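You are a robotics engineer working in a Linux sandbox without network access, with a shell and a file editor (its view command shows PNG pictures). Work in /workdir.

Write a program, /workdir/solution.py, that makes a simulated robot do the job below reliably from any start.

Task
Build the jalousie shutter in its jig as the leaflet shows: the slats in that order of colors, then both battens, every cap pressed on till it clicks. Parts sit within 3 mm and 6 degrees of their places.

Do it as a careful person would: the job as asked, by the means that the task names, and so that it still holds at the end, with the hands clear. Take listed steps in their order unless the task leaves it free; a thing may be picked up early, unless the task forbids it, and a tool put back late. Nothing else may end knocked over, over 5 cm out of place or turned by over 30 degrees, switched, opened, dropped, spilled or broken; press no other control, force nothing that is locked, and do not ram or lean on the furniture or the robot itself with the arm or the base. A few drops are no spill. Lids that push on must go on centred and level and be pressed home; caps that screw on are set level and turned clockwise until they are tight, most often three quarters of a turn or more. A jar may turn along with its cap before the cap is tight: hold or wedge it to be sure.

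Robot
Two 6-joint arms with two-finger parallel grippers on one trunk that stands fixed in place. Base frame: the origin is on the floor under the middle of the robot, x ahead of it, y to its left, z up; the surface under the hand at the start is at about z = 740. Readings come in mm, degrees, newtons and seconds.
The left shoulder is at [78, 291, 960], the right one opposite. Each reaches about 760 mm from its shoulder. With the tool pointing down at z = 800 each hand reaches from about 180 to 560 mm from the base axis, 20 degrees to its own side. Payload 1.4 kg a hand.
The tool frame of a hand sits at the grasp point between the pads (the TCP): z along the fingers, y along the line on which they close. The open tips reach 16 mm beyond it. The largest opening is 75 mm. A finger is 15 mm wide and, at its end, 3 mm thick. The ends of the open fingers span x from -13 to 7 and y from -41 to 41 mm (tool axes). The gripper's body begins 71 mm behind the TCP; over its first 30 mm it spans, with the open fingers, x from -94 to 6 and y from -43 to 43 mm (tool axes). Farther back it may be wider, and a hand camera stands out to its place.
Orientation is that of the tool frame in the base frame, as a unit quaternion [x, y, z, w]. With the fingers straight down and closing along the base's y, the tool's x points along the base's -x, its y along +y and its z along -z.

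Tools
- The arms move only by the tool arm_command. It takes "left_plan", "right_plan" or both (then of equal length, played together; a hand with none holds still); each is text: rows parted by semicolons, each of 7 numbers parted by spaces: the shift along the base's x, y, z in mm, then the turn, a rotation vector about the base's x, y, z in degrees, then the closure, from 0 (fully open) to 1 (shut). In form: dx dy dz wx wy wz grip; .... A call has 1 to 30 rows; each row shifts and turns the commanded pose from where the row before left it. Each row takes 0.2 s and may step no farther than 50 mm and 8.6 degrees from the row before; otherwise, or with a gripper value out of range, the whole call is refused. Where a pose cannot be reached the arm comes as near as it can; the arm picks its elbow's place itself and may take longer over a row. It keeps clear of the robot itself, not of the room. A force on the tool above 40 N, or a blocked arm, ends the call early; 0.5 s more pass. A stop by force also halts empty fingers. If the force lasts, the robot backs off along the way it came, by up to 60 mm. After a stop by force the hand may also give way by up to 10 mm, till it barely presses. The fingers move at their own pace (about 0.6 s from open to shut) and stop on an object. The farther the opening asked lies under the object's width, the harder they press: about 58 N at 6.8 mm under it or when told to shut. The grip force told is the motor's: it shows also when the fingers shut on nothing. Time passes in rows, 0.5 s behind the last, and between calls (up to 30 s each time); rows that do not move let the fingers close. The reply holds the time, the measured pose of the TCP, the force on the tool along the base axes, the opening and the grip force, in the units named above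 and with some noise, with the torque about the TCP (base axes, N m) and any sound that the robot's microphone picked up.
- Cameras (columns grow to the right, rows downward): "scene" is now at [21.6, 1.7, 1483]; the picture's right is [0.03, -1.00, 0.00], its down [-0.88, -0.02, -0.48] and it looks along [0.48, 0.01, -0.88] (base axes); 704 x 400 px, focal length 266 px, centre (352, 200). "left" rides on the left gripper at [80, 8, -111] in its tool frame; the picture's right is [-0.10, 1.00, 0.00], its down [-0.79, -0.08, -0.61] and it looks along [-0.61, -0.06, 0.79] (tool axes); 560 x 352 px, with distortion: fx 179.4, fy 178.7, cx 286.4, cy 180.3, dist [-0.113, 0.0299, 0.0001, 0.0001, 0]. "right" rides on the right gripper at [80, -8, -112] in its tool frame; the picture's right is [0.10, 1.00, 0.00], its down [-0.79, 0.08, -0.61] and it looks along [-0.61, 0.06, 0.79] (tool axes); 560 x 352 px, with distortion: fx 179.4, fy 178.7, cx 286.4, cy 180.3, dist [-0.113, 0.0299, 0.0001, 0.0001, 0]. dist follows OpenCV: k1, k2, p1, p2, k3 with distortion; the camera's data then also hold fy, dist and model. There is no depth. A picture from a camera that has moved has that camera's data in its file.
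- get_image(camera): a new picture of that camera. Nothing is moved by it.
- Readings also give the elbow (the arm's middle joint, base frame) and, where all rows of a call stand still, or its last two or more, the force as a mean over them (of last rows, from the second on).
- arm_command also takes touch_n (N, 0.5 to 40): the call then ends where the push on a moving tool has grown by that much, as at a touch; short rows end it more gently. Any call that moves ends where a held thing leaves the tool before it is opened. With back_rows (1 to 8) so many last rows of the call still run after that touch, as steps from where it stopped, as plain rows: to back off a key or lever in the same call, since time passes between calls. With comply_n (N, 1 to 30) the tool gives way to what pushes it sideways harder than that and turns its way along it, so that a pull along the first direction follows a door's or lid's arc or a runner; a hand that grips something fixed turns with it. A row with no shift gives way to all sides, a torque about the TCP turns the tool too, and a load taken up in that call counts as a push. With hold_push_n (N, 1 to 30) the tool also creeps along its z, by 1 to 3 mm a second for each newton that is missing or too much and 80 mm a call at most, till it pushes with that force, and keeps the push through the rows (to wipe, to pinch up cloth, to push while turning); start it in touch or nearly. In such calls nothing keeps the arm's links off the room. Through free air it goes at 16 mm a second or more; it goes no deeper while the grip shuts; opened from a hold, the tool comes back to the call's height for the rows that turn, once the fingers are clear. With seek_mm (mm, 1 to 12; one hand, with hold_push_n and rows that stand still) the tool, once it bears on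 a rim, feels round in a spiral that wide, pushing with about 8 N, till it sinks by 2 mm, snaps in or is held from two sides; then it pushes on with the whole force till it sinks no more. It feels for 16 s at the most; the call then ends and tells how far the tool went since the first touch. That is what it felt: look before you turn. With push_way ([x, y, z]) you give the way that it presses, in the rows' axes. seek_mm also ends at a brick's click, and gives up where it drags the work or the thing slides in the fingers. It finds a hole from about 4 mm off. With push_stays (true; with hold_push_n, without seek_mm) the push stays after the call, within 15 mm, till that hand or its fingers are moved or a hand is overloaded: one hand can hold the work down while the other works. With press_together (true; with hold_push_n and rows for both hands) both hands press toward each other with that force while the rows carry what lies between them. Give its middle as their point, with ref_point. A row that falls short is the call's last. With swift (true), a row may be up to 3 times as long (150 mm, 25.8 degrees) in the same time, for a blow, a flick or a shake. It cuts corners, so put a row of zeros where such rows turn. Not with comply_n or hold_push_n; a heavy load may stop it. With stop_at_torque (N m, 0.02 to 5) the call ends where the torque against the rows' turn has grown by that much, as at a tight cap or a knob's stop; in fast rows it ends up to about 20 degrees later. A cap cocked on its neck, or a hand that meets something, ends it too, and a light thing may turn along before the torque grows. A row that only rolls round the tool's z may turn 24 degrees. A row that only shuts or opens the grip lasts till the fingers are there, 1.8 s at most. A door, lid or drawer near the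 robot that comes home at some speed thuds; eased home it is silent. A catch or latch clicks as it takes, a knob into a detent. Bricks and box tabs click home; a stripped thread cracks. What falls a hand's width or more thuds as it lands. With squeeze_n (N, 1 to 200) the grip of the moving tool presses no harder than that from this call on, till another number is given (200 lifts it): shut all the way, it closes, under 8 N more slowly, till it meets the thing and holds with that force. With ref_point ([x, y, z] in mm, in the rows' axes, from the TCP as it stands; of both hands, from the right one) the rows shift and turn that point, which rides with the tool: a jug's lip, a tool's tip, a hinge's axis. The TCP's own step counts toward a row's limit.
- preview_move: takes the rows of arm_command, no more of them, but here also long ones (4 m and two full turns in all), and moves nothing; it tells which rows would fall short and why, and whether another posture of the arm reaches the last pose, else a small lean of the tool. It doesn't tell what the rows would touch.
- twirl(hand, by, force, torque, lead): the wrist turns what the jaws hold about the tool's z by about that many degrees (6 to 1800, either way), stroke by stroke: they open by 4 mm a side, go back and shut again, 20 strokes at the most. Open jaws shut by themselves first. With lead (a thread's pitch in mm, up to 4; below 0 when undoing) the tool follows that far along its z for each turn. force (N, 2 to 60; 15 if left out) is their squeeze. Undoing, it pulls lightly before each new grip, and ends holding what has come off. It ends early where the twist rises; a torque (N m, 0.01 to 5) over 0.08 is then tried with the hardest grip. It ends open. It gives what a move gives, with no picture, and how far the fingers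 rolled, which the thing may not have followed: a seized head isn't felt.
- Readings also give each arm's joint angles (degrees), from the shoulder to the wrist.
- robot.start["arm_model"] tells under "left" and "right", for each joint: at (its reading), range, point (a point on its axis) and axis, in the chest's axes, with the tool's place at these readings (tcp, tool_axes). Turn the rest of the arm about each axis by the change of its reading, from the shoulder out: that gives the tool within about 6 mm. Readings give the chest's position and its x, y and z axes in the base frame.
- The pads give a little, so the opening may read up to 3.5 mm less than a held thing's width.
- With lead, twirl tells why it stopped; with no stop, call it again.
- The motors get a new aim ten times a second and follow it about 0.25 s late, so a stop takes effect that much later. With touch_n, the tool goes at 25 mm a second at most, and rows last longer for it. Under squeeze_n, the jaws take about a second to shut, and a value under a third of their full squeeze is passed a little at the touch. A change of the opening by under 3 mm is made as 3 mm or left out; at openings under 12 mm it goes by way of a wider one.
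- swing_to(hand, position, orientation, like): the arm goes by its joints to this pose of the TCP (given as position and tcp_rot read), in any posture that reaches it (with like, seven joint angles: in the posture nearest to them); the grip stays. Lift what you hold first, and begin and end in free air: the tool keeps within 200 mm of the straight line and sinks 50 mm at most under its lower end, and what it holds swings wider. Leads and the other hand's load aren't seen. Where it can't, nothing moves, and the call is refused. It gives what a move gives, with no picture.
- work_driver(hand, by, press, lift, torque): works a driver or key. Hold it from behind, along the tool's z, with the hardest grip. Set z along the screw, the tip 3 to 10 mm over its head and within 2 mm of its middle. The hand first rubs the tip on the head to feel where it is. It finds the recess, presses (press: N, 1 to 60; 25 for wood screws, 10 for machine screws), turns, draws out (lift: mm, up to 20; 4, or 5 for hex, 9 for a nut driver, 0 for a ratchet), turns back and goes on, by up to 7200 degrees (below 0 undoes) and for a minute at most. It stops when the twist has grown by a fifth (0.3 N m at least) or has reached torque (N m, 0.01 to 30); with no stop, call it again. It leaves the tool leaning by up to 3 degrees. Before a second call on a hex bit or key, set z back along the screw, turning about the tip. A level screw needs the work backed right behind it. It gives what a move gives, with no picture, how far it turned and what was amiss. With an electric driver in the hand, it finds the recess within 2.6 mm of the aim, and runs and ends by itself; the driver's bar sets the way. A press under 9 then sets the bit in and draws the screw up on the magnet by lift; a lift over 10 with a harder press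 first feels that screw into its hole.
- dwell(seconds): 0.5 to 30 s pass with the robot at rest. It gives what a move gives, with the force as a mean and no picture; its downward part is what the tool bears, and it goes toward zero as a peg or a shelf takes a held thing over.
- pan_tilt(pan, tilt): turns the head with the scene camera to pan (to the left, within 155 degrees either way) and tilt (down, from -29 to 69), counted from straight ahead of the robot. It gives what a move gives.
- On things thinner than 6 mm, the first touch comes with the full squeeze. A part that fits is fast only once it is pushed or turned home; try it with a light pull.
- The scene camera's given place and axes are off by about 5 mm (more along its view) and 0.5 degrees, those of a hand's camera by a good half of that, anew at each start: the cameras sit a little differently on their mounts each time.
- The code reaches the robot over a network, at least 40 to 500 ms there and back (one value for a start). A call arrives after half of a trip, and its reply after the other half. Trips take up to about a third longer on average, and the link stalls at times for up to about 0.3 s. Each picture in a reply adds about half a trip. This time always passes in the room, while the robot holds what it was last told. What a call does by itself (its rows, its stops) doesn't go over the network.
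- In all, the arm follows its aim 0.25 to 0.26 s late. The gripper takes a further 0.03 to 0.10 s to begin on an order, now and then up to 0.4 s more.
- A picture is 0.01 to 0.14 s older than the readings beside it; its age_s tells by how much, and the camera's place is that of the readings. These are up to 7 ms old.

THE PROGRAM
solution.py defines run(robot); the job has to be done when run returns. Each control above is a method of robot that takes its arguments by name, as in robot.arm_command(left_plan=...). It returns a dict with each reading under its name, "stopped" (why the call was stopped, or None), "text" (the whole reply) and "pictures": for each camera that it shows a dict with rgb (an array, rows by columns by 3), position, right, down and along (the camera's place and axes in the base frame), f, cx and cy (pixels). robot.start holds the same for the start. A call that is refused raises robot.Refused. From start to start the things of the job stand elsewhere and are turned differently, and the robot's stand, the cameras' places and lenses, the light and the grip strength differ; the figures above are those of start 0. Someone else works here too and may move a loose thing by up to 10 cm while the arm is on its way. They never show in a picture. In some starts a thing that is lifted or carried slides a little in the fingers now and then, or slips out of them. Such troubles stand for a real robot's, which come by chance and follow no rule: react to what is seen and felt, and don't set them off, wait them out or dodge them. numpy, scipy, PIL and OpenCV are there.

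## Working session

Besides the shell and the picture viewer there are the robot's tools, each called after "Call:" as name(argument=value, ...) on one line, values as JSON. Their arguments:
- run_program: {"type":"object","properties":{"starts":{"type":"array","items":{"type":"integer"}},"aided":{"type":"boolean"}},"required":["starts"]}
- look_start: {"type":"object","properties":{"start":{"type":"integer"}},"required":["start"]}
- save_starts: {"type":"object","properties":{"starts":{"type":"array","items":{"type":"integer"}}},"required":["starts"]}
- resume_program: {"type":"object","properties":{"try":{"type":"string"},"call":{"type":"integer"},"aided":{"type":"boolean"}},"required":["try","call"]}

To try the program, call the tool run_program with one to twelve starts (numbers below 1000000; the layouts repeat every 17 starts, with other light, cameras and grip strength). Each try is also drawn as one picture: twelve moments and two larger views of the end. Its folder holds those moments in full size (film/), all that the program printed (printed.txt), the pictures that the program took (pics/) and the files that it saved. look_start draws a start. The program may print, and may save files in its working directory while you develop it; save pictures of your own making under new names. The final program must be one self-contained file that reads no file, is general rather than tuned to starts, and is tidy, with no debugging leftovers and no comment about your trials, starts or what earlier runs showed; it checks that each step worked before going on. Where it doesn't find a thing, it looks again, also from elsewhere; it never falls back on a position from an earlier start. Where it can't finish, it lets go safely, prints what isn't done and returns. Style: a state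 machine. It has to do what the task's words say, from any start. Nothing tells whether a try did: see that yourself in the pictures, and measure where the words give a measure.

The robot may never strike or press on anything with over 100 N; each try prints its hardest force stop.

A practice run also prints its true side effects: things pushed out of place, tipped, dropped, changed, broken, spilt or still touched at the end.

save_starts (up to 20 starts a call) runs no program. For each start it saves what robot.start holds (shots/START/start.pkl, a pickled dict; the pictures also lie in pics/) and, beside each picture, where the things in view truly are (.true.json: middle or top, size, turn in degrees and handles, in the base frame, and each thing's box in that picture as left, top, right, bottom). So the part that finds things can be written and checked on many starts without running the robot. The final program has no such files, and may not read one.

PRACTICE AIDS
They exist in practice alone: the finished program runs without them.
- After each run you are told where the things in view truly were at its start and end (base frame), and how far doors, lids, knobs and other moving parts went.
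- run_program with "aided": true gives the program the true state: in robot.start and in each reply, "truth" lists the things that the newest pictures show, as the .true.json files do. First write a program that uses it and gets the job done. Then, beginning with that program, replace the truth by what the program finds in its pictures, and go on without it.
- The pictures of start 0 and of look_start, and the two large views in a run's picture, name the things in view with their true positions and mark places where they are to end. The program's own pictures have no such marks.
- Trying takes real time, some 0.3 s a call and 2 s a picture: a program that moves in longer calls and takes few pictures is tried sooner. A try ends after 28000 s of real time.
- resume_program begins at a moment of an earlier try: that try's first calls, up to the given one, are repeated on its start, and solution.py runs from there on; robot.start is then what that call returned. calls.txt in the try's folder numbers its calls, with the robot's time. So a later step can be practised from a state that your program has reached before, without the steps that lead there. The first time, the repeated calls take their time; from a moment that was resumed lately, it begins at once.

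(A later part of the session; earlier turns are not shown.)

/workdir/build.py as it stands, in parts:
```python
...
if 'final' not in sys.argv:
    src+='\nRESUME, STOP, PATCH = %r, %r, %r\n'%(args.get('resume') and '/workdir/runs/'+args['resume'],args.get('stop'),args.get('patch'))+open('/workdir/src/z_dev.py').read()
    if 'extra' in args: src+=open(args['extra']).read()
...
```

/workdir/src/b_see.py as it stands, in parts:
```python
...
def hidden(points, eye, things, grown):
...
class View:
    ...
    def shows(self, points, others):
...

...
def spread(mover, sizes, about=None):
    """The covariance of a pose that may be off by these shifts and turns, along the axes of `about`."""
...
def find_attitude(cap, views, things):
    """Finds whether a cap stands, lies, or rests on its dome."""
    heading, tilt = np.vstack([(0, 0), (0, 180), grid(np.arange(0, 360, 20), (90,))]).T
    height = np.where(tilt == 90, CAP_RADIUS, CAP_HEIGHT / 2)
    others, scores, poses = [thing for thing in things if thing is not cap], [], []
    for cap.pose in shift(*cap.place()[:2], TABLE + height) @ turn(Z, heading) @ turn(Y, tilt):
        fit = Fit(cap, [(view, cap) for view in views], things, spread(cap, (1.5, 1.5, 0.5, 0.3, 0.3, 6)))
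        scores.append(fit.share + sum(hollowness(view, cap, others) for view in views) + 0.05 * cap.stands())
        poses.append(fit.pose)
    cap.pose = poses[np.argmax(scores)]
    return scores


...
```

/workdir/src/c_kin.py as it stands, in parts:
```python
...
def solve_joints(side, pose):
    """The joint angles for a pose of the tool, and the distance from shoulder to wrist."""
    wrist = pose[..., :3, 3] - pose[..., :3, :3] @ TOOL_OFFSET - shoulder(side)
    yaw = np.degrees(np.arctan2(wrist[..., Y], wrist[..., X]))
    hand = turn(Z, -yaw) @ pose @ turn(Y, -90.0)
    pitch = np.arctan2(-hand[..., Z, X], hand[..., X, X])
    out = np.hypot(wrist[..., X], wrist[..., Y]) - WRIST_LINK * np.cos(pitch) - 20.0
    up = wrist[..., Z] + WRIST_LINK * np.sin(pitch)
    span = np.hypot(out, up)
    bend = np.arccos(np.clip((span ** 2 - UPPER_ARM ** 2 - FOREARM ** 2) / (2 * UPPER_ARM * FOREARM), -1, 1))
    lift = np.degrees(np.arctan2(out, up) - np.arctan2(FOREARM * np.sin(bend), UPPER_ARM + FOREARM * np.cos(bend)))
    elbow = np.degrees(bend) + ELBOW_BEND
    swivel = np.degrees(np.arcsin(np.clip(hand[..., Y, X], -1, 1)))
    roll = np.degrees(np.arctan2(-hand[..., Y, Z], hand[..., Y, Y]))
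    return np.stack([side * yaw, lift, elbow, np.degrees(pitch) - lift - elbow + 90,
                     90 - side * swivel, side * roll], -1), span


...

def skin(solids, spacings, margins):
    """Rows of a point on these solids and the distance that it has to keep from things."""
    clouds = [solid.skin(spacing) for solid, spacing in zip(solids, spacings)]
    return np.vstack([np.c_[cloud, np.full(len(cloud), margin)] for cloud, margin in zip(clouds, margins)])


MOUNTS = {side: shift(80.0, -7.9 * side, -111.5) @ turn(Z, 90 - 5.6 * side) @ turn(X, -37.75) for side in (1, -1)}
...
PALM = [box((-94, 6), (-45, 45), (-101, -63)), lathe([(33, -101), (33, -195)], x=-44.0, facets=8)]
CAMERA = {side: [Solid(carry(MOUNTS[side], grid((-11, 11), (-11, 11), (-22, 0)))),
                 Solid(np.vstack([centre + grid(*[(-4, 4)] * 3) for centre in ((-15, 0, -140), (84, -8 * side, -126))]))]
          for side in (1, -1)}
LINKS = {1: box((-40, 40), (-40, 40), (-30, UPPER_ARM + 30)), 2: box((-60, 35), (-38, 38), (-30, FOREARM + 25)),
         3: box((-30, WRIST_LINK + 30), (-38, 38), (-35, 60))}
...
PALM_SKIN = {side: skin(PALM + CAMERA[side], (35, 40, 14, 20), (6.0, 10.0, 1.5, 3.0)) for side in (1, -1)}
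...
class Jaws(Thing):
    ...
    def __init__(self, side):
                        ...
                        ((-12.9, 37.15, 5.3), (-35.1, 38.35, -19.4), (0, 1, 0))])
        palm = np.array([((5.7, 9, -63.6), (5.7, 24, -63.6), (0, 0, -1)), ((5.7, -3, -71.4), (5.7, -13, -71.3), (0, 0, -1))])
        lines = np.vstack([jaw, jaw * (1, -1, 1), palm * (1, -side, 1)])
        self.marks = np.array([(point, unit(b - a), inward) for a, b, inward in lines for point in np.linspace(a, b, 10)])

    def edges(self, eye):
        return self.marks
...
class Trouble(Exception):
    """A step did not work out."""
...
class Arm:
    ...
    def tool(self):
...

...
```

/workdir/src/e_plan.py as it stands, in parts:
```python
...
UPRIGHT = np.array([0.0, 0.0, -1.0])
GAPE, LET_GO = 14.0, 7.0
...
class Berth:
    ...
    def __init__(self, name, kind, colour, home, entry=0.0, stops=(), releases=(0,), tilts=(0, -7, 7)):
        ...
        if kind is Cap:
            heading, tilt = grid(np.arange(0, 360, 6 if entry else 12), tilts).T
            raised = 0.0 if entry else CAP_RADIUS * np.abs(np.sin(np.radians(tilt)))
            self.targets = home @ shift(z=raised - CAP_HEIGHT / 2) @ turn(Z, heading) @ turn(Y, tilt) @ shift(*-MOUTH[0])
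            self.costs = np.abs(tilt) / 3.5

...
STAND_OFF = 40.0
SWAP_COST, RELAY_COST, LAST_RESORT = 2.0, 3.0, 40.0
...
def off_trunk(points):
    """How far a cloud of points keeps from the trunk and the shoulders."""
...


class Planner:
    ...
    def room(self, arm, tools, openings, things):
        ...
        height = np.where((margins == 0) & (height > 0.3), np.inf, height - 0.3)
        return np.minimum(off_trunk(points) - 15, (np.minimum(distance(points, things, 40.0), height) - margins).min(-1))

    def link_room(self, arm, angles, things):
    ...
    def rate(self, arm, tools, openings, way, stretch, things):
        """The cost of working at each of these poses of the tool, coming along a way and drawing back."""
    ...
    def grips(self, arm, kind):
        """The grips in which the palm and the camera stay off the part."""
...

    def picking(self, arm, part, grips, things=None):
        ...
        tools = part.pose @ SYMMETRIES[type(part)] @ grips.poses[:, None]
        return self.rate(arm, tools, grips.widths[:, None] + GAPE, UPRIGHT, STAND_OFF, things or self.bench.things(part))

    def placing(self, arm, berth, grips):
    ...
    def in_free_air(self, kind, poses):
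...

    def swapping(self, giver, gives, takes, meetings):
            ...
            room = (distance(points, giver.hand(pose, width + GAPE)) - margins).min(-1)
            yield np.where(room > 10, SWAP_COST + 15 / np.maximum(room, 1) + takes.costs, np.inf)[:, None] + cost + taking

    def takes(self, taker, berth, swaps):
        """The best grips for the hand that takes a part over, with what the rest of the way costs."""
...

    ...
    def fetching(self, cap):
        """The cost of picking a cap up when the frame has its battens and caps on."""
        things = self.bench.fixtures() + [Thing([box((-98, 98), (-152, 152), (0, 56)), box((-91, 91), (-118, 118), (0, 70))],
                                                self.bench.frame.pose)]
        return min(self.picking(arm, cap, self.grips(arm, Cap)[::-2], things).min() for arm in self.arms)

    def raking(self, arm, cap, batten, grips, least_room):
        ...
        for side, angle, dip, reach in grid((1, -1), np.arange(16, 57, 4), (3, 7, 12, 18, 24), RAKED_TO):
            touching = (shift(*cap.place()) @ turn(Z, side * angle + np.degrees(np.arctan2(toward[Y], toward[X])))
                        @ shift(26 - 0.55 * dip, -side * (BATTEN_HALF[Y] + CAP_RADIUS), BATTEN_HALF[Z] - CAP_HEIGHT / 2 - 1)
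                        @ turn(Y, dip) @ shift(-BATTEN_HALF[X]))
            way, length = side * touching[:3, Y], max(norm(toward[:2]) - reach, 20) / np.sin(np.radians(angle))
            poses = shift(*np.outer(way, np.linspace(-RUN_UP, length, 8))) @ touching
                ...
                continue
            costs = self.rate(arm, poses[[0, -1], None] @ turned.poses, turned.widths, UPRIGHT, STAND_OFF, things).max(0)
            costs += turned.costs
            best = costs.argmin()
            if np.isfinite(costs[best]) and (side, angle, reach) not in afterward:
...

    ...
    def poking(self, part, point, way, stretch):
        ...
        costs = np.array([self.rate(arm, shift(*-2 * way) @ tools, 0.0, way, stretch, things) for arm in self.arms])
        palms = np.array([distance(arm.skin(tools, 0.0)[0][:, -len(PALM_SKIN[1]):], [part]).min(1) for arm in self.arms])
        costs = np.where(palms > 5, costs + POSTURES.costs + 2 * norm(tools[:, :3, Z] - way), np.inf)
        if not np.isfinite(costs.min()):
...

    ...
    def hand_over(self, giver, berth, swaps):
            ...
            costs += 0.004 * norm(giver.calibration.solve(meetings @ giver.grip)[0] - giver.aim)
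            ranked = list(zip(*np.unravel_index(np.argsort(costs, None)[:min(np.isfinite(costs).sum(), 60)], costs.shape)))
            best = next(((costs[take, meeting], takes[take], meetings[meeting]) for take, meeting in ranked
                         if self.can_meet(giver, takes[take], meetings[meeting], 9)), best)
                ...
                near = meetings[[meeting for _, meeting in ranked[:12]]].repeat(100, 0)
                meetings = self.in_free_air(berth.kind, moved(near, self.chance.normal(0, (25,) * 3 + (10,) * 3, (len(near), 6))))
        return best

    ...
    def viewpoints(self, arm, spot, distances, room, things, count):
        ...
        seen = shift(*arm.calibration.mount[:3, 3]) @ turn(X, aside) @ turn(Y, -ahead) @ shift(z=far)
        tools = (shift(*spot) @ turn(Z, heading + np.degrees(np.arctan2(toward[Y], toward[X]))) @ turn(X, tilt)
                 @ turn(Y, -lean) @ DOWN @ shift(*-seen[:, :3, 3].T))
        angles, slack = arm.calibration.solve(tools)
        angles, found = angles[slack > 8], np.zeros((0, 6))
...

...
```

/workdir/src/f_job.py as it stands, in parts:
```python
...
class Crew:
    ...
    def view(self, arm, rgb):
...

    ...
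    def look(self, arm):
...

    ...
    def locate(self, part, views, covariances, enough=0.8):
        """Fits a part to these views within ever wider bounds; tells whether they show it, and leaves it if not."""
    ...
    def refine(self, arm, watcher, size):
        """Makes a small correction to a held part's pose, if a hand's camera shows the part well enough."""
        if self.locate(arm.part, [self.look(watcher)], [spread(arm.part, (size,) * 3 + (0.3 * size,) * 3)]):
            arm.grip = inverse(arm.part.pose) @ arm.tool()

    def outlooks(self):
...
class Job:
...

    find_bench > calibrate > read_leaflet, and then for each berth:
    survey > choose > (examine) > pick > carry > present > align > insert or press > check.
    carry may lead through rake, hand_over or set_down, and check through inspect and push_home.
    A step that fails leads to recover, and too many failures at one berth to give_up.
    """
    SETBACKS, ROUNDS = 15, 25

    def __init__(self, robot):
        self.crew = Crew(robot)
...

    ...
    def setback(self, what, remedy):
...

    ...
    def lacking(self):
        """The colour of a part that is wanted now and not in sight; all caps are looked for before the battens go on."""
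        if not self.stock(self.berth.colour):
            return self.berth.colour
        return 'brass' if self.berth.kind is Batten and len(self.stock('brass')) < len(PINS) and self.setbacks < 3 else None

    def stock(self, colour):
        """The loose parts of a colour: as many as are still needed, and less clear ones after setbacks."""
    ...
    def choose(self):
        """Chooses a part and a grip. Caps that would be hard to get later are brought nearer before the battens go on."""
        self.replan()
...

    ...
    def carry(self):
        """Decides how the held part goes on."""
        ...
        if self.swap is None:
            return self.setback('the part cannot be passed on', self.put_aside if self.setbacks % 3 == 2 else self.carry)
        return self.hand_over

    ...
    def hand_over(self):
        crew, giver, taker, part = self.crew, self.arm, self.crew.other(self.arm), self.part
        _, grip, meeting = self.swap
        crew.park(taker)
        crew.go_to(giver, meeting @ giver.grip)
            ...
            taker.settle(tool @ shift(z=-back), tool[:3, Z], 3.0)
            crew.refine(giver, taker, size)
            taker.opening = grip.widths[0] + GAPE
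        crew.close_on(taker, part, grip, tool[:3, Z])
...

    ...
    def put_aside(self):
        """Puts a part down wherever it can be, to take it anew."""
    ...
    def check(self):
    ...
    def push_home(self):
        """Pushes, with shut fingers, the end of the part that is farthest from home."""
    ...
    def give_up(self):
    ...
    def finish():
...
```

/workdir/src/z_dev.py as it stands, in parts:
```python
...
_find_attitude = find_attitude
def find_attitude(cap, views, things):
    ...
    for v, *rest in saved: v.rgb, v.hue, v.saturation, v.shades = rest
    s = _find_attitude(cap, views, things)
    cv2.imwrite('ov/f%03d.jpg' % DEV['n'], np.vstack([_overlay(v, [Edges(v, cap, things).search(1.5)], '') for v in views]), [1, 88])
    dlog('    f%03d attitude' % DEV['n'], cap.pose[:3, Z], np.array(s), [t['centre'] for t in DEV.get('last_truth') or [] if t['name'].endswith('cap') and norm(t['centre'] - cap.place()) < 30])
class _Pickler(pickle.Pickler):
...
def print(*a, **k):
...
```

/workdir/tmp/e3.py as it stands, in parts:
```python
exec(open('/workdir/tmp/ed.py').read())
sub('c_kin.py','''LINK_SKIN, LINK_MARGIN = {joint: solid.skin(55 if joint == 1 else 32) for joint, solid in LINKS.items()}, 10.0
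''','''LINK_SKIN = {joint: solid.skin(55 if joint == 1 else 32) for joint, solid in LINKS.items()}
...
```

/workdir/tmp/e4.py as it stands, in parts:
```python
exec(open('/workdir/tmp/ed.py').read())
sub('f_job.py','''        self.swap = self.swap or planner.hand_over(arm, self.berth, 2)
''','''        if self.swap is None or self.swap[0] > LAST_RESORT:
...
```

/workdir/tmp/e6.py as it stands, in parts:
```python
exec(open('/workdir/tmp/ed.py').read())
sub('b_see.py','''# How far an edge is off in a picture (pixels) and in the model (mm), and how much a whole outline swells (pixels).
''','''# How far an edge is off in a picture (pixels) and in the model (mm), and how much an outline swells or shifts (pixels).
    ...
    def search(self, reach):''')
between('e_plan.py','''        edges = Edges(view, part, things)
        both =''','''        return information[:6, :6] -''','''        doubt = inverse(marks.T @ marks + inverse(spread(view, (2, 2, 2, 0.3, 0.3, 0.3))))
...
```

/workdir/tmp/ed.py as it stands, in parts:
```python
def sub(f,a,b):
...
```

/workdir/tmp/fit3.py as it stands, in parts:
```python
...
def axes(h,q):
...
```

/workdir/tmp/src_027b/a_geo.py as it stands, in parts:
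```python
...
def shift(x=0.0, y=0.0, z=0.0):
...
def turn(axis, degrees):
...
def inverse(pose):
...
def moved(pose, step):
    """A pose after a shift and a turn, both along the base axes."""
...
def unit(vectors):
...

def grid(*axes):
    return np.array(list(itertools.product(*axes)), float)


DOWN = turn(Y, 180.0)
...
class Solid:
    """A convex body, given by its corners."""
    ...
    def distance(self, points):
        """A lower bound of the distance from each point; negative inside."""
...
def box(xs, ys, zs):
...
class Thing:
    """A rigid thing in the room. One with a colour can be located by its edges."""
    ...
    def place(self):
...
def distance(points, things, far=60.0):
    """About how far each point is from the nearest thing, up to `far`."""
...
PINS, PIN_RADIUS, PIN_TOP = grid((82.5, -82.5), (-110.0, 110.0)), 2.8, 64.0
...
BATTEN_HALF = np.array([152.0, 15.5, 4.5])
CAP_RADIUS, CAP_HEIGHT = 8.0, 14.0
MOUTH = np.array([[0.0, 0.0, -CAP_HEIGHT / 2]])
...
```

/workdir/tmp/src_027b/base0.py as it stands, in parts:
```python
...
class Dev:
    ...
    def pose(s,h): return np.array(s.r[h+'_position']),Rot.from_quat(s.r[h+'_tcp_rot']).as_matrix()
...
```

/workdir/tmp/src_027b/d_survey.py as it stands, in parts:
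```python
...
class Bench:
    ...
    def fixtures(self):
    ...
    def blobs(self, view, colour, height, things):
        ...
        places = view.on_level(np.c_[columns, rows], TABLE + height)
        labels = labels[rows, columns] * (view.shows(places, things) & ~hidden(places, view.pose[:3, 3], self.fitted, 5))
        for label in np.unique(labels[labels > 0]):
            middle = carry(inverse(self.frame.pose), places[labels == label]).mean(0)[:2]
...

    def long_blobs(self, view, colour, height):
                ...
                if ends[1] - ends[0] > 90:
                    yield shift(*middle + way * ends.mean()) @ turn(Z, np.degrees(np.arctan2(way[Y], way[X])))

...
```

```bash
cd /workdir; cp -r src tmp/src_ctx11; python3 - <<'EOF'
exec(open('/workdir/tmp/ed.py').read())
sub('c_kin.py',"""CAMERA = {side: [Solid(carry(MOUNTS[side], grid((-11, 11), (-11, 11), (-22, 0)))),
                 Solid(np.vstack([centre + grid(*[(-4, 4)] * 3) for centre in ((-15, 0, -140), (84, -8 * side, -126))]))]
          for side in (1, -1)}
""","""CAMERA = {side: camera_body(side) for side in (1, -1)}
""")
sub('c_kin.py',"""def skin(solids, spacings, margins):""","""def camera_body(side):
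    \"\"\"A hand's camera and its strut, in the tool's axes.\"\"\"
    strut = [end + grid((-4, 4), (-4, 4), (-4, 4)) for end in ((-15, 0, -140), (84, -8 * side, -126))]
    return [Solid(carry(MOUNTS[side], grid((-11, 11), (-11, 11), (-22, 0)))), Solid(np.vstack(strut))]


def skin(solids, spacings, margins):""")
sub('c_kin.py',"""        palm = np.array([((5.7, 9, -63.6), (5.7, 24, -63.6), (0, 0, -1)), ((5.7, -3, -71.4), (5.7, -13, -71.3), (0, 0, -1))])
""","""        palm = np.array([((5.7, 9, -63.6), (5.7, 24, -63.6), (0, 0, -1)),
                         ((5.7, -3, -71.4), (5.7, -13, -71.3), (0, 0, -1))])
""")
sub('c_kin.py',"""        self.marks = np.array([(point, unit(b - a), inward) for a, b, inward in lines for point in np.linspace(a, b, 10)])
""","""        self.marks = np.array([(point, unit(b - a), inward)
                               for a, b, inward in lines for point in np.linspace(a, b, 10)])
""")
sub('d_survey.py',"""        labels = labels[rows, columns] * (view.shows(places, things) & ~hidden(places, view.pose[:3, 3], self.fitted, 5))
""","""        shown = view.shows(places, things) & ~hidden(places, view.pose[:3, 3], self.fitted, 5)
        labels = labels[rows, columns] * shown
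""")
sub('e_plan.py',"""            raised = 0.0 if entry else CAP_RADIUS * np.abs(np.sin(np.radians(tilt)))
            self.targets = home @ shift(z=raised - CAP_HEIGHT / 2) @ turn(Z, heading) @ turn(Y, tilt) @ shift(*-MOUTH[0])
""","""            mouth = MOUTH[0, Z] + (0.0 if entry else CAP_RADIUS * np.abs(np.sin(np.radians(tilt))))
            self.targets = home @ shift(z=mouth) @ turn(Z, heading) @ turn(Y, tilt) @ shift(*-MOUTH[0])
""")
sub('e_plan.py',"""        return np.minimum(off_trunk(points) - 15, (np.minimum(distance(points, things, 40.0), height) - margins).min(-1))
""","""        room = (np.minimum(distance(points, things, 40.0), height) - margins).min(-1)
        return np.minimum(off_trunk(points) - 15, room)
""")
sub('e_plan.py',"""        return self.rate(arm, tools, grips.widths[:, None] + GAPE, UPRIGHT, STAND_OFF, things or self.bench.things(part))
""","""        things = things or self.bench.things(part)
        return self.rate(arm, tools, grips.widths[:, None] + GAPE, UPRIGHT, STAND_OFF, things)
""")
sub('e_plan.py',"""            yield np.where(room > 10, SWAP_COST + 15 / np.maximum(room, 1) + takes.costs, np.inf)[:, None] + cost + taking
""","""            crowding = np.where(room > 10, 15 / np.maximum(room, 1), np.inf)
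            yield (SWAP_COST + crowding + takes.costs)[:, None] + cost + taking
""")
sub('e_plan.py',"""        things = self.bench.fixtures() + [Thing([box((-98, 98), (-152, 152), (0, 56)), box((-91, 91), (-118, 118), (0, 70))],
                                                self.bench.frame.pose)]
""","""        shutter = [box((-98, 98), (-152, 152), (0, 56)), box((-91, 91), (-118, 118), (0, 70))]
        things = self.bench.fixtures() + [Thing(shutter, self.bench.frame.pose)]
""")
sub('e_plan.py',"""            touching = (shift(*cap.place()) @ turn(Z, side * angle + np.degrees(np.arctan2(toward[Y], toward[X])))
                        @ shift(26 - 0.55 * dip, -side * (BATTEN_HALF[Y] + CAP_RADIUS), BATTEN_HALF[Z] - CAP_HEIGHT / 2 - 1)
                        @ turn(Y, dip) @ shift(-BATTEN_HALF[X]))
""","""            end = shift(26 - 0.55 * dip, -side * (BATTEN_HALF[Y] + CAP_RADIUS), BATTEN_HALF[Z] - CAP_HEIGHT / 2 - 1)
            touching = (shift(*cap.place()) @ turn(Z, side * angle + bearing(toward)) @ end
                        @ turn(Y, dip) @ shift(-BATTEN_HALF[X]))
""")
sub('a_geo.py',"""def grid(*axes):""","""def bearing(way):
    return np.degrees(np.arctan2(way[..., Y], way[..., X]))


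def grid(*axes):""")
sub('d_survey.py',"turn(Z, np.degrees(np.arctan2(way[Y], way[X])))","turn(Z, bearing(way))")
sub('c_kin.py',"yaw = np.degrees(np.arctan2(wrist[..., Y], wrist[..., X]))","yaw = bearing(wrist)")
sub('e_plan.py',"""        tools = (shift(*spot) @ turn(Z, heading + np.degrees(np.arctan2(toward[Y], toward[X]))) @ turn(X, tilt)
                 @ turn(Y, -lean) @ DOWN @ shift(*-seen[:, :3, 3].T))
""","""        tools = (shift(*spot) @ turn(Z, heading + bearing(toward)) @ turn(X, tilt) @ turn(Y, -lean) @ DOWN
                 @ shift(*-seen[:, :3, 3].T))
""")
sub('e_plan.py',"""            costs = self.rate(arm, poses[[0, -1], None] @ turned.poses, turned.widths, UPRIGHT, STAND_OFF, things).max(0)
            costs += turned.costs
""","""            tools = poses[[0, -1], None] @ turned.poses
            costs = self.rate(arm, tools, turned.widths, UPRIGHT, STAND_OFF, things).max(0) + turned.costs
""")
sub('e_plan.py',"""        palms = np.array([distance(arm.skin(tools, 0.0)[0][:, -len(PALM_SKIN[1]):], [part]).min(1) for arm in self.arms])
""","""        palms = np.array([distance(carry(tools, PALM_SKIN[arm.side][:, :3]), [part]).min(1) for arm in self.arms])
""")
sub('e_plan.py',"""            ranked = list(zip(*np.unravel_index(np.argsort(costs, None)[:min(np.isfinite(costs).sum(), 60)], costs.shape)))
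""","""            cheapest = np.argsort(costs, None)[:min(np.isfinite(costs).sum(), 60)]
            ranked = list(zip(*np.unravel_index(cheapest, costs.shape)))
""")
sub('e_plan.py',"""                meetings = self.in_free_air(berth.kind, moved(near, self.chance.normal(0, (25,) * 3 + (10,) * 3, (len(near), 6))))
""","""                steps = self.chance.normal(0, (25, 25, 25, 10, 10, 10), (len(near), 6))
                meetings = self.in_free_air(berth.kind, moved(near, steps))
""")
sub('f_job.py',"""        \"\"\"The colour of a part that is wanted now and not in sight; all caps are looked for before the battens go on.\"\"\"
        if not self.stock(self.berth.colour):
            return self.berth.colour
        return 'brass' if self.berth.kind is Batten and len(self.stock('brass')) < len(PINS) and self.setbacks < 3 else None
""","""        \"\"\"The colour of a part that is wanted and not in sight; all caps are looked for before the battens go on.\"\"\"
        if not self.stock(self.berth.colour):
            return self.berth.colour
        wants_caps = self.berth.kind is Batten and self.setbacks < 3
        return 'brass' if wants_caps and len(self.stock('brass')) < len(PINS) else None
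""")
sub('f_job.py',"Chooses a part and a grip. Caps that would be hard to get later are brought nearer before the battens go on.","Chooses a part and a grip. Caps that the battens would shut off are brought nearer before these go on.")
sub('f_job.py',"""            return self.setback('the part cannot be passed on', self.put_aside if self.setbacks % 3 == 2 else self.carry)
""","""            remedy = self.put_aside if self.setbacks % 3 == 2 else self.carry
            return self.setback('the part cannot be passed on', remedy)
""")
# attitude no longer hands out scores
sub('b_see.py',"""    cap.pose = poses[np.argmax(scores)]
    return scores
""","""    cap.pose = poses[np.argmax(scores)]
""")
sub('z_dev.py',"    s = _find_attitude(cap, views, things)\n","    _find_attitude(cap, views, things)\n")
sub('z_dev.py',"cap.pose[:3, Z], np.array(s), [","cap.pose[:3, Z], [")
# hand-over: no closing on a part that the taker's camera does not confirm
sub('f_job.py',"""        \"\"\"Makes a small correction to a held part's pose, if a hand's camera shows the part well enough.\"\"\"
        if self.locate(arm.part, [self.look(watcher)], [spread(arm.part, (size,) * 3 + (0.3 * size,) * 3)]):
            arm.grip = inverse(arm.part.pose) @ arm.tool()
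""","""        \"\"\"Makes a small correction to a held part's pose; tells whether a hand's camera shows it well enough.\"\"\"
        seen = self.locate(arm.part, [self.look(watcher)], [spread(arm.part, (size,) * 3 + (0.3 * size,) * 3)])
        arm.grip = inverse(arm.part.pose) @ arm.tool() if seen else arm.grip
        return seen
""")
sub('f_job.py',"""        _, grip, meeting = self.swap
""","""        (_, grip, meeting), known_grip = self.swap, giver.grip
""")
sub('f_job.py',"""            crew.refine(giver, taker, size)
            taker.opening""","""            if not crew.refine(giver, taker, size) and back > STAND_OFF:
                giver.grip = known_grip
                raise Trouble('the taking hand does not see the part where it should be')
            taker.opening""")
sub('f_job.py',"""    find_bench > calibrate > read_leaflet, and then for each berth:
    survey > choose > (examine) > pick > carry > present > align > insert or press > check.
    carry may lead through rake, hand_over or set_down, and check through inspect and push_home.
    A step that fails leads to recover, and too many failures at one berth to give_up.
""","""    find_bench > calibrate > read_leaflet, and then for each berth:
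        survey > (search) > choose > (examine) > pick > carry > present > align,
        then insert > check for a slat or a batten, or press for a cap;
    and at last finish.
    From carry a part may first go through rake or hand_over, or back to the table by relay, set_down or put_aside.
    A part that is not seen to be home leads to inspect and push_home.
    A step that fails leads to recover, and too many failures at one berth lead to give_up.
""")
EOF
awk 'length>120{print FILENAME": "FNR": "length}' src/[a-f]_*.py; python3 build.py; cd tmp; cat t13.py | head -40
```

```text
2488 lines
import os
from common import *
exec(load_src('a_geo','b_see','c_kin','d_survey','e_plan'))
class R: pass
def setup(s):
    L=survey_log(s); l=[l for l in L if l['name']=='get_image']; p=l[0]['r']['pictures']['scene']; v=View(Lens(p),camera_pose(p),[],p['rgb'])
    rob=R(); rob.start=dict(l[0]['state'],pictures={x['kw']['camera']:x['r']['pictures'][x['kw']['camera']] for x in l})
    link=Link(rob); arms=[Arm(link,'left'),Arm(link,'right')]
    b=Bench(v); b.take_stock(v)
    order=[SLAT_COLOURS[k] for k in b.read_order(v).argmax(1)]
    d=shift(*np.r_[np.round((b.frame.place()[:2]-(545,30))/50)*50+(545,30)-b.frame.place()[:2],0])
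    for t in b.things(): t.pose=d@t.pose
    for a in arms: a.aim=a.joints=PARKED
    return b,arms,Planner(arms,b,np.random.default_rng(1)),order
def desc(g):
    P=g.poses[0]; pad=carry(P,PAD[None])[0]
    if g.widths[0]==9: return 'FACE'
    return 'x%.0f l%.0f r%.0f'%(pad[0],np.degrees(np.arcsin(P[0,2])),np.degrees(np.arcsin(P[2,1])))
if __name__=='__main__':
  for s in map(int,sys.argv[1:]):
    b,arms,pl,order=setup(s); line='== %d %s %s'%(s,b.frame.place()[:2],''.join(type(p).__name__[0] for p in b.loose)); T=time.time()
    todo=berths(b.frame,order)
    for berth in todo:
        parts=[p for p in b.loose if p.colour==berth.colour][:4]; pl.spots={}; txt=''
        if berth.kind is Slat and 'S' not in os.environ: parts[0].pose=berth.home; b.loose.remove(parts[0]); b.fitted.append(parts[0]); continue
        aw=[c for c in b.loose if berth.kind is Batten and isinstance(c,Cap) and pl.fetching(c)>3.5]
        for cap in aw[:]:
            c=min(pl.picking(a,cap,pl.grips(a,Cap)).min() for a in arms)
            if c<12: txt+='FETCH(%.1f %s) '%(c,cap.place()[:2].round()); cap.pose=b.frame.pose@shift(-200,-90,7); aw.remove(cap)
        o=aw and pl.rake_grip(parts,aw)
        if aw: txt+='aw%s '%[c.place()[:2].round().tolist() for c in aw]
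        if o:
            for cap in aw:
                c,_,tool,stroke=min(pl.raking(o[1],cap,o[0],o[2],1),key=lambda x:x[0],default=(np.inf,)*4)
                if np.isfinite(c): cap.pose=shift(*stroke-16*unit(stroke))@cap.pose; txt+='RAKE(%.1f %s f%.1f -> r%.0f) '%(c,stroke[:2].round(),pl.fetching(cap),norm((cap.place()-shoulder(1))[:2]))
        o=o or pl.first_grip(parts,berth); part=o[0] if o else parts[0]
        if o is None: line+='\n   '+berth.name+' IMPOSSIBLE %s'%[p.place().round() for p in parts]; part.pose=berth.home; b.loose.remove(part); b.fitted.append(part); continue
        arm,g=o[1:]; b.loose.remove(part); arm.part,arm.grip,arm.width=part,g.poses[0],g.widths[0]; txt+=f'{arm.name[0].upper()} {desc(g)}'
        for hop in range(3):
            pc=pl.placing(arm,berth,Grips(arm.grip,arm.width,0.))[0]
```

```bash
cd /workdir/tmp; export OMP_NUM_THREADS=1; (timeout 500 python3 t13.py 3 6 > o1.txt 2>&1 &) ; timeout 500 python3 t13.py 7 9 > o2.txt 2>&1; sleep 5; cat o1.txt o2.txt | cut -c1-200; python3 -c "
print([(s,s%17) for s in range(129,160)])"
```

```text
== 3 [595. 130.] SSSSSSBBCCCC | 2 FETCH(5.3 [ 774. -265.]) aw[[768.0, -176.0]] RAKE(8.9 [-65.  63.] f1.1 -> r678) R x-60 l48 r0 ->L FACE ->R FACE p3.7@12 | 4 R x-40 l48 r0 p1.7@5 | 4 L x0 l51 r0 p1.8@
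== 6 [545. -20.] SSSSSSBBCCCC | 10 FETCH(2.2 [ 719. -121.]) R x-40 l24 r0 ->L x60 l-56 r15 p2.2@2 | 2 R x0 l24 r0 p1.5@5 | 3 R x0 l35 r0 p1.4@0 | 3 L x0 l40 r0 p1.3@0 | 2 R x0 l20 r0 p1.2@0 | 2 L x0 l
== 7 [595. -70.] SSSSSSBBCCCC | 3 aw[[795.0, -322.0]] RAKE(16.1 [-52.  77.] f1.8 -> r693) R x-100 l48 r0 ->L FACE ->R FACE p4.0@12 | 2 R x0 l24 r0 p1.6@5 | 3 R x0 l45 r0 p1.3@0 | 6 R x0 l50 r0 p4.1@0 
== 9 [645. -20.] SSSSSSBBCCCC | 12 L x-20 l24 r0 ->R FACE p5.2@12 | 3 R x-20 l48 r0 p1.7@5 | 4 R x0 l53 r0 p2.0@0 | 10 R x0 l15 r0 pinf@0 | 2 R x0 l25 r0 p1.3@0 | 5 R x0 l54 r0 p1.3@0 2s
[(129, 10), (130, 11), (131, 12), (132, 13), (133, 14), (134, 15), (135, 16), (136, 0), (137, 1), (138, 2), (139, 3), (140, 4), (141, 5), (142, 6), (143, 7), (144, 8), (145, 9), (146, 10), (147, 11), (148, 12), (149, 13), (150, 14), (151, 15), (152, 16), (153, 0), (154, 1), (155, 2), (156, 3), (157, 4), (158, 5), (159, 6)]
```

Call:
run_program(starts=[139,141,143,145,134,135,142,140], aided=true)

```text
start 139: the program ran to its end; ended at 1418 s after 524 calls; force stops 0; side effects: none; picture: runs/030_start139/film.png
truly, at the start (base frame, mm): blue slat middle [446.0, 404.0, 771.0], turned -101.0 degrees; yellow slat middle [475.0, 561.0, 771.0], turned -101.0 degrees; red slat middle [453.0, 443.0, 771.0], turned -101.0 degrees; yellow slat middle [439.0, 364.0, 771.0], turned -101.0 degrees; blue slat middle [468.0, 522.0, 771.0], turned -101.0 degrees; red slat middle [461.0, 482.0, 771.0], turned -101.0 degrees; green batten middle [628.0, -76.0, 744.0], turned 3.0 degrees; green batten middle [535.0, -160.0, 744.0], turned -2.0 degrees; brass dome cap middle [547.0, -259.0, 747.0], turned 142.0 degrees; brass dome cap middle [329.0, -125.0, 747.0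], turned -122.0 degrees; shutter frame middle [595.0, 130.0, 773.0], turned -90.0 degrees; slat holder middle [457.0, 463.0, 751.0], turned -101.0 degrees
truly, at the end (base frame, mm): blue slat middle [594.0, 220.0, 765.0], turned -90.0 degrees; yellow slat middle [594.0, 112.0, 765.0], turned -90.0 degrees; red slat middle [594.0, 148.0, 765.0], turned -90.0 degrees; yellow slat middle [594.0, 184.0, 765.0], turned -90.0 degrees; blue slat middle [594.0, 76.0, 765.0], turned -90.0 degrees; red slat middle [595.0, 40.0, 765.0], turned -90.0 degrees; green batten middle [512.0, 129.0, 792.0], turned 90.0 degrees; green batten middle [678.0, 130.0, 792.0], turned 90.0 degrees; brass dome cap middle [678.0, 20.0, 803.0], turned -37.0 degrees; brass dome cap middle [512.0, 239.0, 803.0], turned -141.0 degrees; slat holder middle [457.0, 463.0, 751.0], turned -101.0 degrees
align: the part is not seen in the hand
the shutter is built
real 2052 s, robot 1418 s, calls 524

start 141: the program ran to its end; ended at 1511 s after 566 calls; force stops 0; side effects: none; picture: runs/030_start141/film.png
truly, at the start (base frame, mm): blue slat middle [508.0, 323.0, 771.0], turned -77.0 degrees; yellow slat middle [471.0, 479.0, 771.0], turned -77.0 degrees; red slat middle [499.0, 362.0, 771.0], turned -77.0 degrees; yellow slat middle [517.0, 284.0, 771.0], turned -77.0 degrees; blue slat middle [481.0, 440.0, 771.0], turned -77.0 degrees; red slat middle [490.0, 401.0, 771.0], turned -77.0 degrees; green batten middle [548.0, -175.0, 744.0], turned 171.0 degrees; green batten middle [697.0, -286.0, 744.0], turned -175.0 degrees; brass dome cap middle [591.0, -397.0, 747.0], turned -122.0 degrees; brass dome cap middle [627.0, -456.0, 747.0], turned 86.0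 degrees; brass dome cap middle [544.0, -408.0, 747.0], turned 21.0 degrees; brass dome cap middle [669.0, -384.0, 747.0], turned 29.0 degrees; shutter frame middle [595.0, 30.0, 773.0], turned -90.0 degrees; slat holder middle [494.0, 381.0, 751.0], turned -77.0 degrees
truly, at the end (base frame, mm): blue slat middle [596.0, -24.0, 765.0], turned 90.0 degrees; yellow slat middle [594.0, 84.0, 765.0], turned -90.0 degrees; red slat middle [595.0, 48.0, 765.0], turned -90.0 degrees; yellow slat middle [595.0, 12.0, 765.0], turned -90.0 degrees; blue slat middle [595.0, 120.0, 765.0], turned -90.0 degrees; red slat middle [594.0, -60.0, 765.0], turned -90.0 degrees; green batten middle [512.0, 29.0, 792.0], turned -90.0 degrees; green batten middle [677.0, 29.0, 792.0], turned -90.0 degrees; brass dome cap middle [512.0, -80.0, 803.0], turned -75.0 degrees; brass dome cap middle [677.0, -80.0, 803.0], turned 124.0 degrees; brass dome cap middle [678.0, 140.0, 803.0], turned -144.0 degrees; brass dome cap middle [513.0, 140.0, 803.0], turned 99.0 degrees; slat holder middle [494.0, 381.0, 751.0], turned -77.0 degrees
pick: the part is not where it was seen
present: the hand has no room with the part as it sits
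the shutter is built
real 2196 s, robot 1511 s, calls 566

start 143: the program ran to its end; ended at 1666 s after 565 calls; force stops 0; side effects: none; picture: runs/030_start143/film.png
truly, at the start (base frame, mm): blue slat middle [391.0, 206.0, 771.0], turned -127.0 degrees; yellow slat middle [488.0, 333.0, 771.0], turned -127.0 degrees; red slat middle [416.0, 237.0, 771.0], turned -127.0 degrees; yellow slat middle [367.0, 174.0, 771.0], turned -127.0 degrees; blue slat middle [464.0, 301.0, 771.0], turned -127.0 degrees; red slat middle [440.0, 269.0, 771.0], turned -127.0 degrees; green batten middle [587.0, -317.0, 744.0], turned -5.0 degrees; green batten middle [441.0, -448.0, 744.0], turned -9.0 degrees; brass dome cap middle [460.0, -564.0, 747.0], turned 65.0 degrees; brass dome cap middle [671.0, -414.0, 747.0], turned -39.0 degrees; slat holder middle [428.0, 253.0, 751.0], turned -127.0 degrees; shutter frame middle [595.0, -70.0, 773.0], turned -90.0 degrees
truly, at the end (base frame, mm): blue slat middle [595.0, -124.0, 765.0], turned 90.0 degrees; yellow slat middle [594.0, -16.0, 765.0], turned 90.0 degrees; red slat middle [594.0, -160.0, 765.0], turned 90.0 degrees; yellow slat middle [595.0, -88.0, 765.0], turned 90.0 degrees; blue slat middle [595.0, 20.0, 765.0], turned -90.0 degrees; red slat middle [595.0, -52.0, 765.0], turned -90.0 degrees; green batten middle [677.0, -72.0, 792.0], turned 90.0 degrees; green batten middle [512.0, -71.0, 792.0], turned 90.0 degrees; brass dome cap middle [513.0, 39.0, 803.0], turned 90.0 degrees; brass dome cap middle [677.0, -181.0, 803.0], turned -18.0 degrees; brass dome cap middle [512.0, -181.0, 803.0], turned 130.0 degrees; slat holder middle [428.0, 253.0, 751.0], turned -127.0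 degrees
align: the hand has no room with the part as it sits
the shutter is built
real 2420 s, robot 1666 s, calls 565

start 145: the program ran to its end; ended at 1589 s after 623 calls; force stops 0; side effects: none; picture: runs/030_start145/film.png
truly, at the start (base frame, mm): blue slat middle [461.0, 226.0, 771.0], turned -109.0 degrees; yellow slat middle [513.0, 377.0, 771.0], turned -109.0 degrees; red slat middle [474.0, 264.0, 771.0], turned -109.0 degrees; yellow slat middle [448.0, 188.0, 771.0], turned -109.0 degrees; blue slat middle [500.0, 339.0, 771.0], turned -109.0 degrees; red slat middle [487.0, 301.0, 771.0], turned -109.0 degrees; green batten middle [454.0, -53.0, 744.0], turned -92.0 degrees; green batten middle [697.0, -294.0, 744.0], turned 6.0 degrees; brass dome cap middle [573.0, -478.0, 747.0], turned -127.0 degrees; brass dome cap middle [492.0, -270.0, 747.0], turned -147.0 degrees; brass dome cap middle [626.0, -210.0, 747.0], turned -63.0 degrees; brass dome cap middle [756.0, -379.0, 747.0], turned 20.0 degrees; slat holder middle [481.0, 283.0, 751.0], turned -109.0 degrees
truly, at the end (base frame, mm): blue slat middle [645.0, -73.0, 765.0], turned 90.0 degrees; yellow slat middle [644.0, -37.0, 765.0], turned 90.0 degrees; red slat middle [644.0, -1.0, 765.0], turned 90.0 degrees; yellow slat middle [645.0, 35.0, 765.0], turned -90.0 degrees; blue slat middle [645.0, 71.0, 765.0], turned -90.0 degrees; red slat middle [646.0, -109.0, 765.0], turned 90.0 degrees; green batten middle [727.0, -21.0, 792.0], turned -90.0 degrees; green batten middle [562.0, -21.0, 792.0], turned 90.0 degrees; brass dome cap middle [562.0, -130.0, 803.0], turned -90.0 degrees; brass dome cap middle [727.0, 90.0, 803.0], turned -10.0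 degrees; brass dome cap middle [727.0, -130.0, 803.0], turned -79.0 degrees; brass dome cap middle [562.0, 90.0, 803.0], turned 93.0 degrees; slat holder middle [481.0, 282.0, 751.0], turned -109.0 degrees
the shutter is built
real 2448 s, robot 1588 s, calls 623

start 134: the program ran to its end; ended at 1466 s after 550 calls; force stops 0; side effects: none; picture: runs/030_start134/film.png
truly, at the start (base frame, mm): blue slat middle [515.0, 318.0, 771.0], turned -91.0 degrees; yellow slat middle [517.0, 478.0, 771.0], turned -91.0 degrees; red slat middle [515.0, 358.0, 771.0], turned -91.0 degrees; yellow slat middle [515.0, 278.0, 771.0], turned -91.0 degrees; blue slat middle [516.0, 438.0, 771.0], turned -91.0 degrees; red slat middle [516.0, 398.0, 771.0], turned -91.0 degrees; green batten middle [589.0, -181.0, 744.0], turned 4.0 degrees; green batten middle [641.0, -248.0, 744.0], turned 3.0 degrees; brass dome cap middle [365.0, -36.0, 747.0], turned 40.0 degrees; brass dome cap middle [374.0, -316.0, 747.0], turned 38.0 degrees; brass dome cap middle [396.0, -230.0, 747.0], turned 40.0 degrees; brass dome cap middle [431.0, -232.0, 747.0], turned 1.0 degrees; slat holder middle [516.0, 378.0, 751.0], turned -91.0 degrees; shutter frame middle [595.0, 30.0, 773.0], turned -90.0 degrees
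truly, at the end (base frame, mm): blue slat middle [594.0, 120.0, 765.0], turned -90.0 degrees; yellow slat middle [595.0, 12.0, 765.0], turned 90.0 degrees; red slat middle [594.0, -60.0, 765.0], turned 90.0 degrees; yellow slat middle [594.0, 84.0, 765.0], turned -90.0 degrees; blue slat middle [594.0, -24.0, 765.0], turned 90.0 degrees; red slat middle [594.0, 48.0, 765.0], turned -90.0 degrees; green batten middle [512.0, 30.0, 792.0], turned 90.0 degrees; green batten middle [678.0, 29.0, 792.0], turned -90.0 degrees; brass dome cap middle [677.0, -81.0, 803.0], turned -35.0 degrees; brass dome cap middle [512.0, -80.0, 803.0], turned 141.0 degrees; brass dome cap middle [512.0, 140.0, 803.0], turned 106.0 degrees; slat holder middle [516.0, 378.0, 751.0], turned -91.0 degrees
the shutter is built
real 2220 s, robot 1466 s, calls 550

start 135: the program ran to its end; ended at 1514 s after 546 calls; force stops 0; side effects: none; picture: runs/030_start135/film.png
truly, at the start (base frame, mm): blue slat middle [459.0, 305.0, 771.0], turned -96.0 degrees; yellow slat middle [475.0, 464.0, 771.0], turned -96.0 degrees; red slat middle [463.0, 344.0, 771.0], turned -96.0 degrees; yellow slat middle [455.0, 265.0, 771.0], turned -96.0 degrees; blue slat middle [471.0, 424.0, 771.0], turned -96.0 degrees; red slat middle [467.0, 384.0, 771.0], turned -96.0 degrees; green batten middle [744.0, -195.0, 744.0], turned -1.0 degrees; green batten middle [550.0, -292.0, 744.0], turned -172.0 degrees; brass dome cap middle [581.0, -446.0, 747.0], turned -20.0 degrees; brass dome cap middle [413.0, -394.0, 747.0], turned 104.0 degrees; brass dome cap middle [511.0, -411.0, 747.0], turned 136.0 degrees; brass dome cap middle [362.0, -71.0, 747.0], turned -29.0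 degrees; slat holder middle [465.0, 364.0, 751.0], turned -96.0 degrees; shutter frame middle [595.0, 30.0, 773.0], turned -90.0 degrees
truly, at the end (base frame, mm): blue slat middle [596.0, -23.0, 765.0], turned 90.0 degrees; yellow slat middle [595.0, 13.0, 765.0], turned -90.0 degrees; red slat middle [594.0, -59.0, 765.0], turned 90.0 degrees; yellow slat middle [595.0, 85.0, 765.0], turned -90.0 degrees; blue slat middle [595.0, 121.0, 765.0], turned -90.0 degrees; red slat middle [596.0, 49.0, 765.0], turned -90.0 degrees; green batten middle [513.0, 31.0, 792.0], turned 90.0 degrees; green batten middle [677.0, 29.0, 792.0], turned -90.0 degrees; brass dome cap middle [678.0, -80.0, 803.0], turned -12.0 degrees; brass dome cap middle [513.0, 140.0, 803.0], turned -128.0 degrees; brass dome cap middle [513.0, -80.0, 803.0], turned -179.0 degrees; brass dome cap middle [678.0, 140.0, 803.0], turned 66.0 degrees; slat holder middle [465.0, 364.0, 751.0], turned -96.0 degrees
align: the part is not seen in the hand
align: the part is not seen in the hand
insert: the near batten does not go in
the shutter is built
real 2226 s, robot 1514 s, calls 546

start 142: the program ran to its end; ended at 1343 s after 498 calls; force stops 0; side effects: none; picture: runs/030_start142/film.png
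truly, at the start (base frame, mm): blue slat middle [503.0, 231.0, 771.0], turned -79.0 degrees; yellow slat middle [473.0, 388.0, 771.0], turned -79.0 degrees; red slat middle [495.0, 271.0, 771.0], turned -79.0 degrees; yellow slat middle [511.0, 192.0, 771.0], turned -79.0 degrees; blue slat middle [480.0, 349.0, 771.0], turned -79.0 degrees; red slat middle [488.0, 310.0, 771.0], turned -79.0 degrees; green batten middle [609.0, -254.0, 744.0], turned 0.0 degrees; green batten middle [536.0, -315.0, 744.0], turned -1.0 degrees; brass dome cap middle [418.0, -389.0, 747.0], turned 72.0 degrees; brass dome cap middle [401.0, -101.0, 747.0], turned 85.0 degrees; brass dome cap middle [522.0, -388.0, 747.0], turned 58.0 degrees; slat holder middle [492.0, 290.0, 751.0], turned -79.0 degrees; shutter frame middle [545.0, -20.0, 773.0], turned -90.0 degrees
truly, at the end (base frame, mm): blue slat middle [545.0, 71.0, 765.0], turned -90.0 degrees; yellow slat middle [546.0, 35.0, 765.0], turned -90.0 degrees; red slat middle [546.0, -109.0, 765.0], turned 90.0 degrees; yellow slat middle [545.0, -37.0, 765.0], turned -90.0 degrees; blue slat middle [545.0, -73.0, 765.0], turned 90.0 degrees; red slat middle [546.0, -1.0, 765.0], turned -90.0 degrees; green batten middle [628.0, -21.0, 792.0], turned 90.0 degrees; green batten middle [462.0, -21.0, 792.0], turned 90.0 degrees; brass dome cap middle [463.0, -130.0, 803.0], turned 178.0 degrees; brass dome cap middle [463.0, 90.0, 803.0], turned 55.0 degrees; brass dome cap middle [628.0, 90.0, 803.0], turned 132.0 degrees; slat holder middle [492.0, 290.0, 751.0], turned -79.0 degrees
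the shutter is built
real 2010 s, robot 1343 s, calls 498

start 140: the program ran to its end; ended at 1432 s after 553 calls; force stops 0; side effects: none; picture: runs/030_start140/film.png
truly, at the start (base frame, mm): blue slat middle [423.0, 426.0, 771.0], turned -127.0 degrees; yellow slat middle [520.0, 553.0, 771.0], turned -127.0 degrees; red slat middle [447.0, 458.0, 771.0], turned -127.0 degrees; yellow slat middle [399.0, 395.0, 771.0], turned -127.0 degrees; blue slat middle [496.0, 522.0, 771.0], turned -127.0 degrees; red slat middle [472.0, 490.0, 771.0], turned -127.0 degrees; green batten middle [381.0, -308.0, 744.0], turned -178.0 degrees; green batten middle [429.0, -130.0, 744.0], turned 179.0 degrees; brass dome cap middle [628.0, -338.0, 747.0], turned -180.0 degrees; brass dome cap middle [574.0, -198.0, 747.0], turned -137.0 degrees; brass dome cap middle [375.0, -9.0, 747.0], turned 62.0 degrees; shutter frame middle [595.0, 130.0, 773.0], turned -90.0 degrees; slat holder middle [459.0, 474.0, 751.0], turned -127.0 degrees
truly, at the end (base frame, mm): blue slat middle [595.0, 77.0, 765.0], turned -90.0 degrees; yellow slat middle [596.0, 113.0, 765.0], turned -90.0 degrees; red slat middle [593.0, 41.0, 765.0], turned -90.0 degrees; yellow slat middle [594.0, 185.0, 765.0], turned -90.0 degrees; blue slat middle [594.0, 221.0, 765.0], turned -90.0 degrees; red slat middle [594.0, 149.0, 765.0], turned -90.0 degrees; green batten middle [513.0, 131.0, 792.0], turned -90.0 degrees; green batten middle [677.0, 129.0, 792.0], turned 90.0 degrees; brass dome cap middle [512.0, 21.0, 803.0], turned -115.0 degrees; brass dome cap middle [513.0, 241.0, 803.0], turned -105.0 degrees; brass dome cap middle [678.0, 240.0, 803.0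], turned 52.0 degrees; brass dome cap middle [677.0, 20.0, 803.0], turned 128.0 degrees; slat holder middle [460.0, 475.0, 751.0], turned -128.0 degrees; yellow fork post middle [650.0, -675.0, 835.0], turned -90.0 degrees
the shutter is built
real 2128 s, robot 1432 s, calls 553
```

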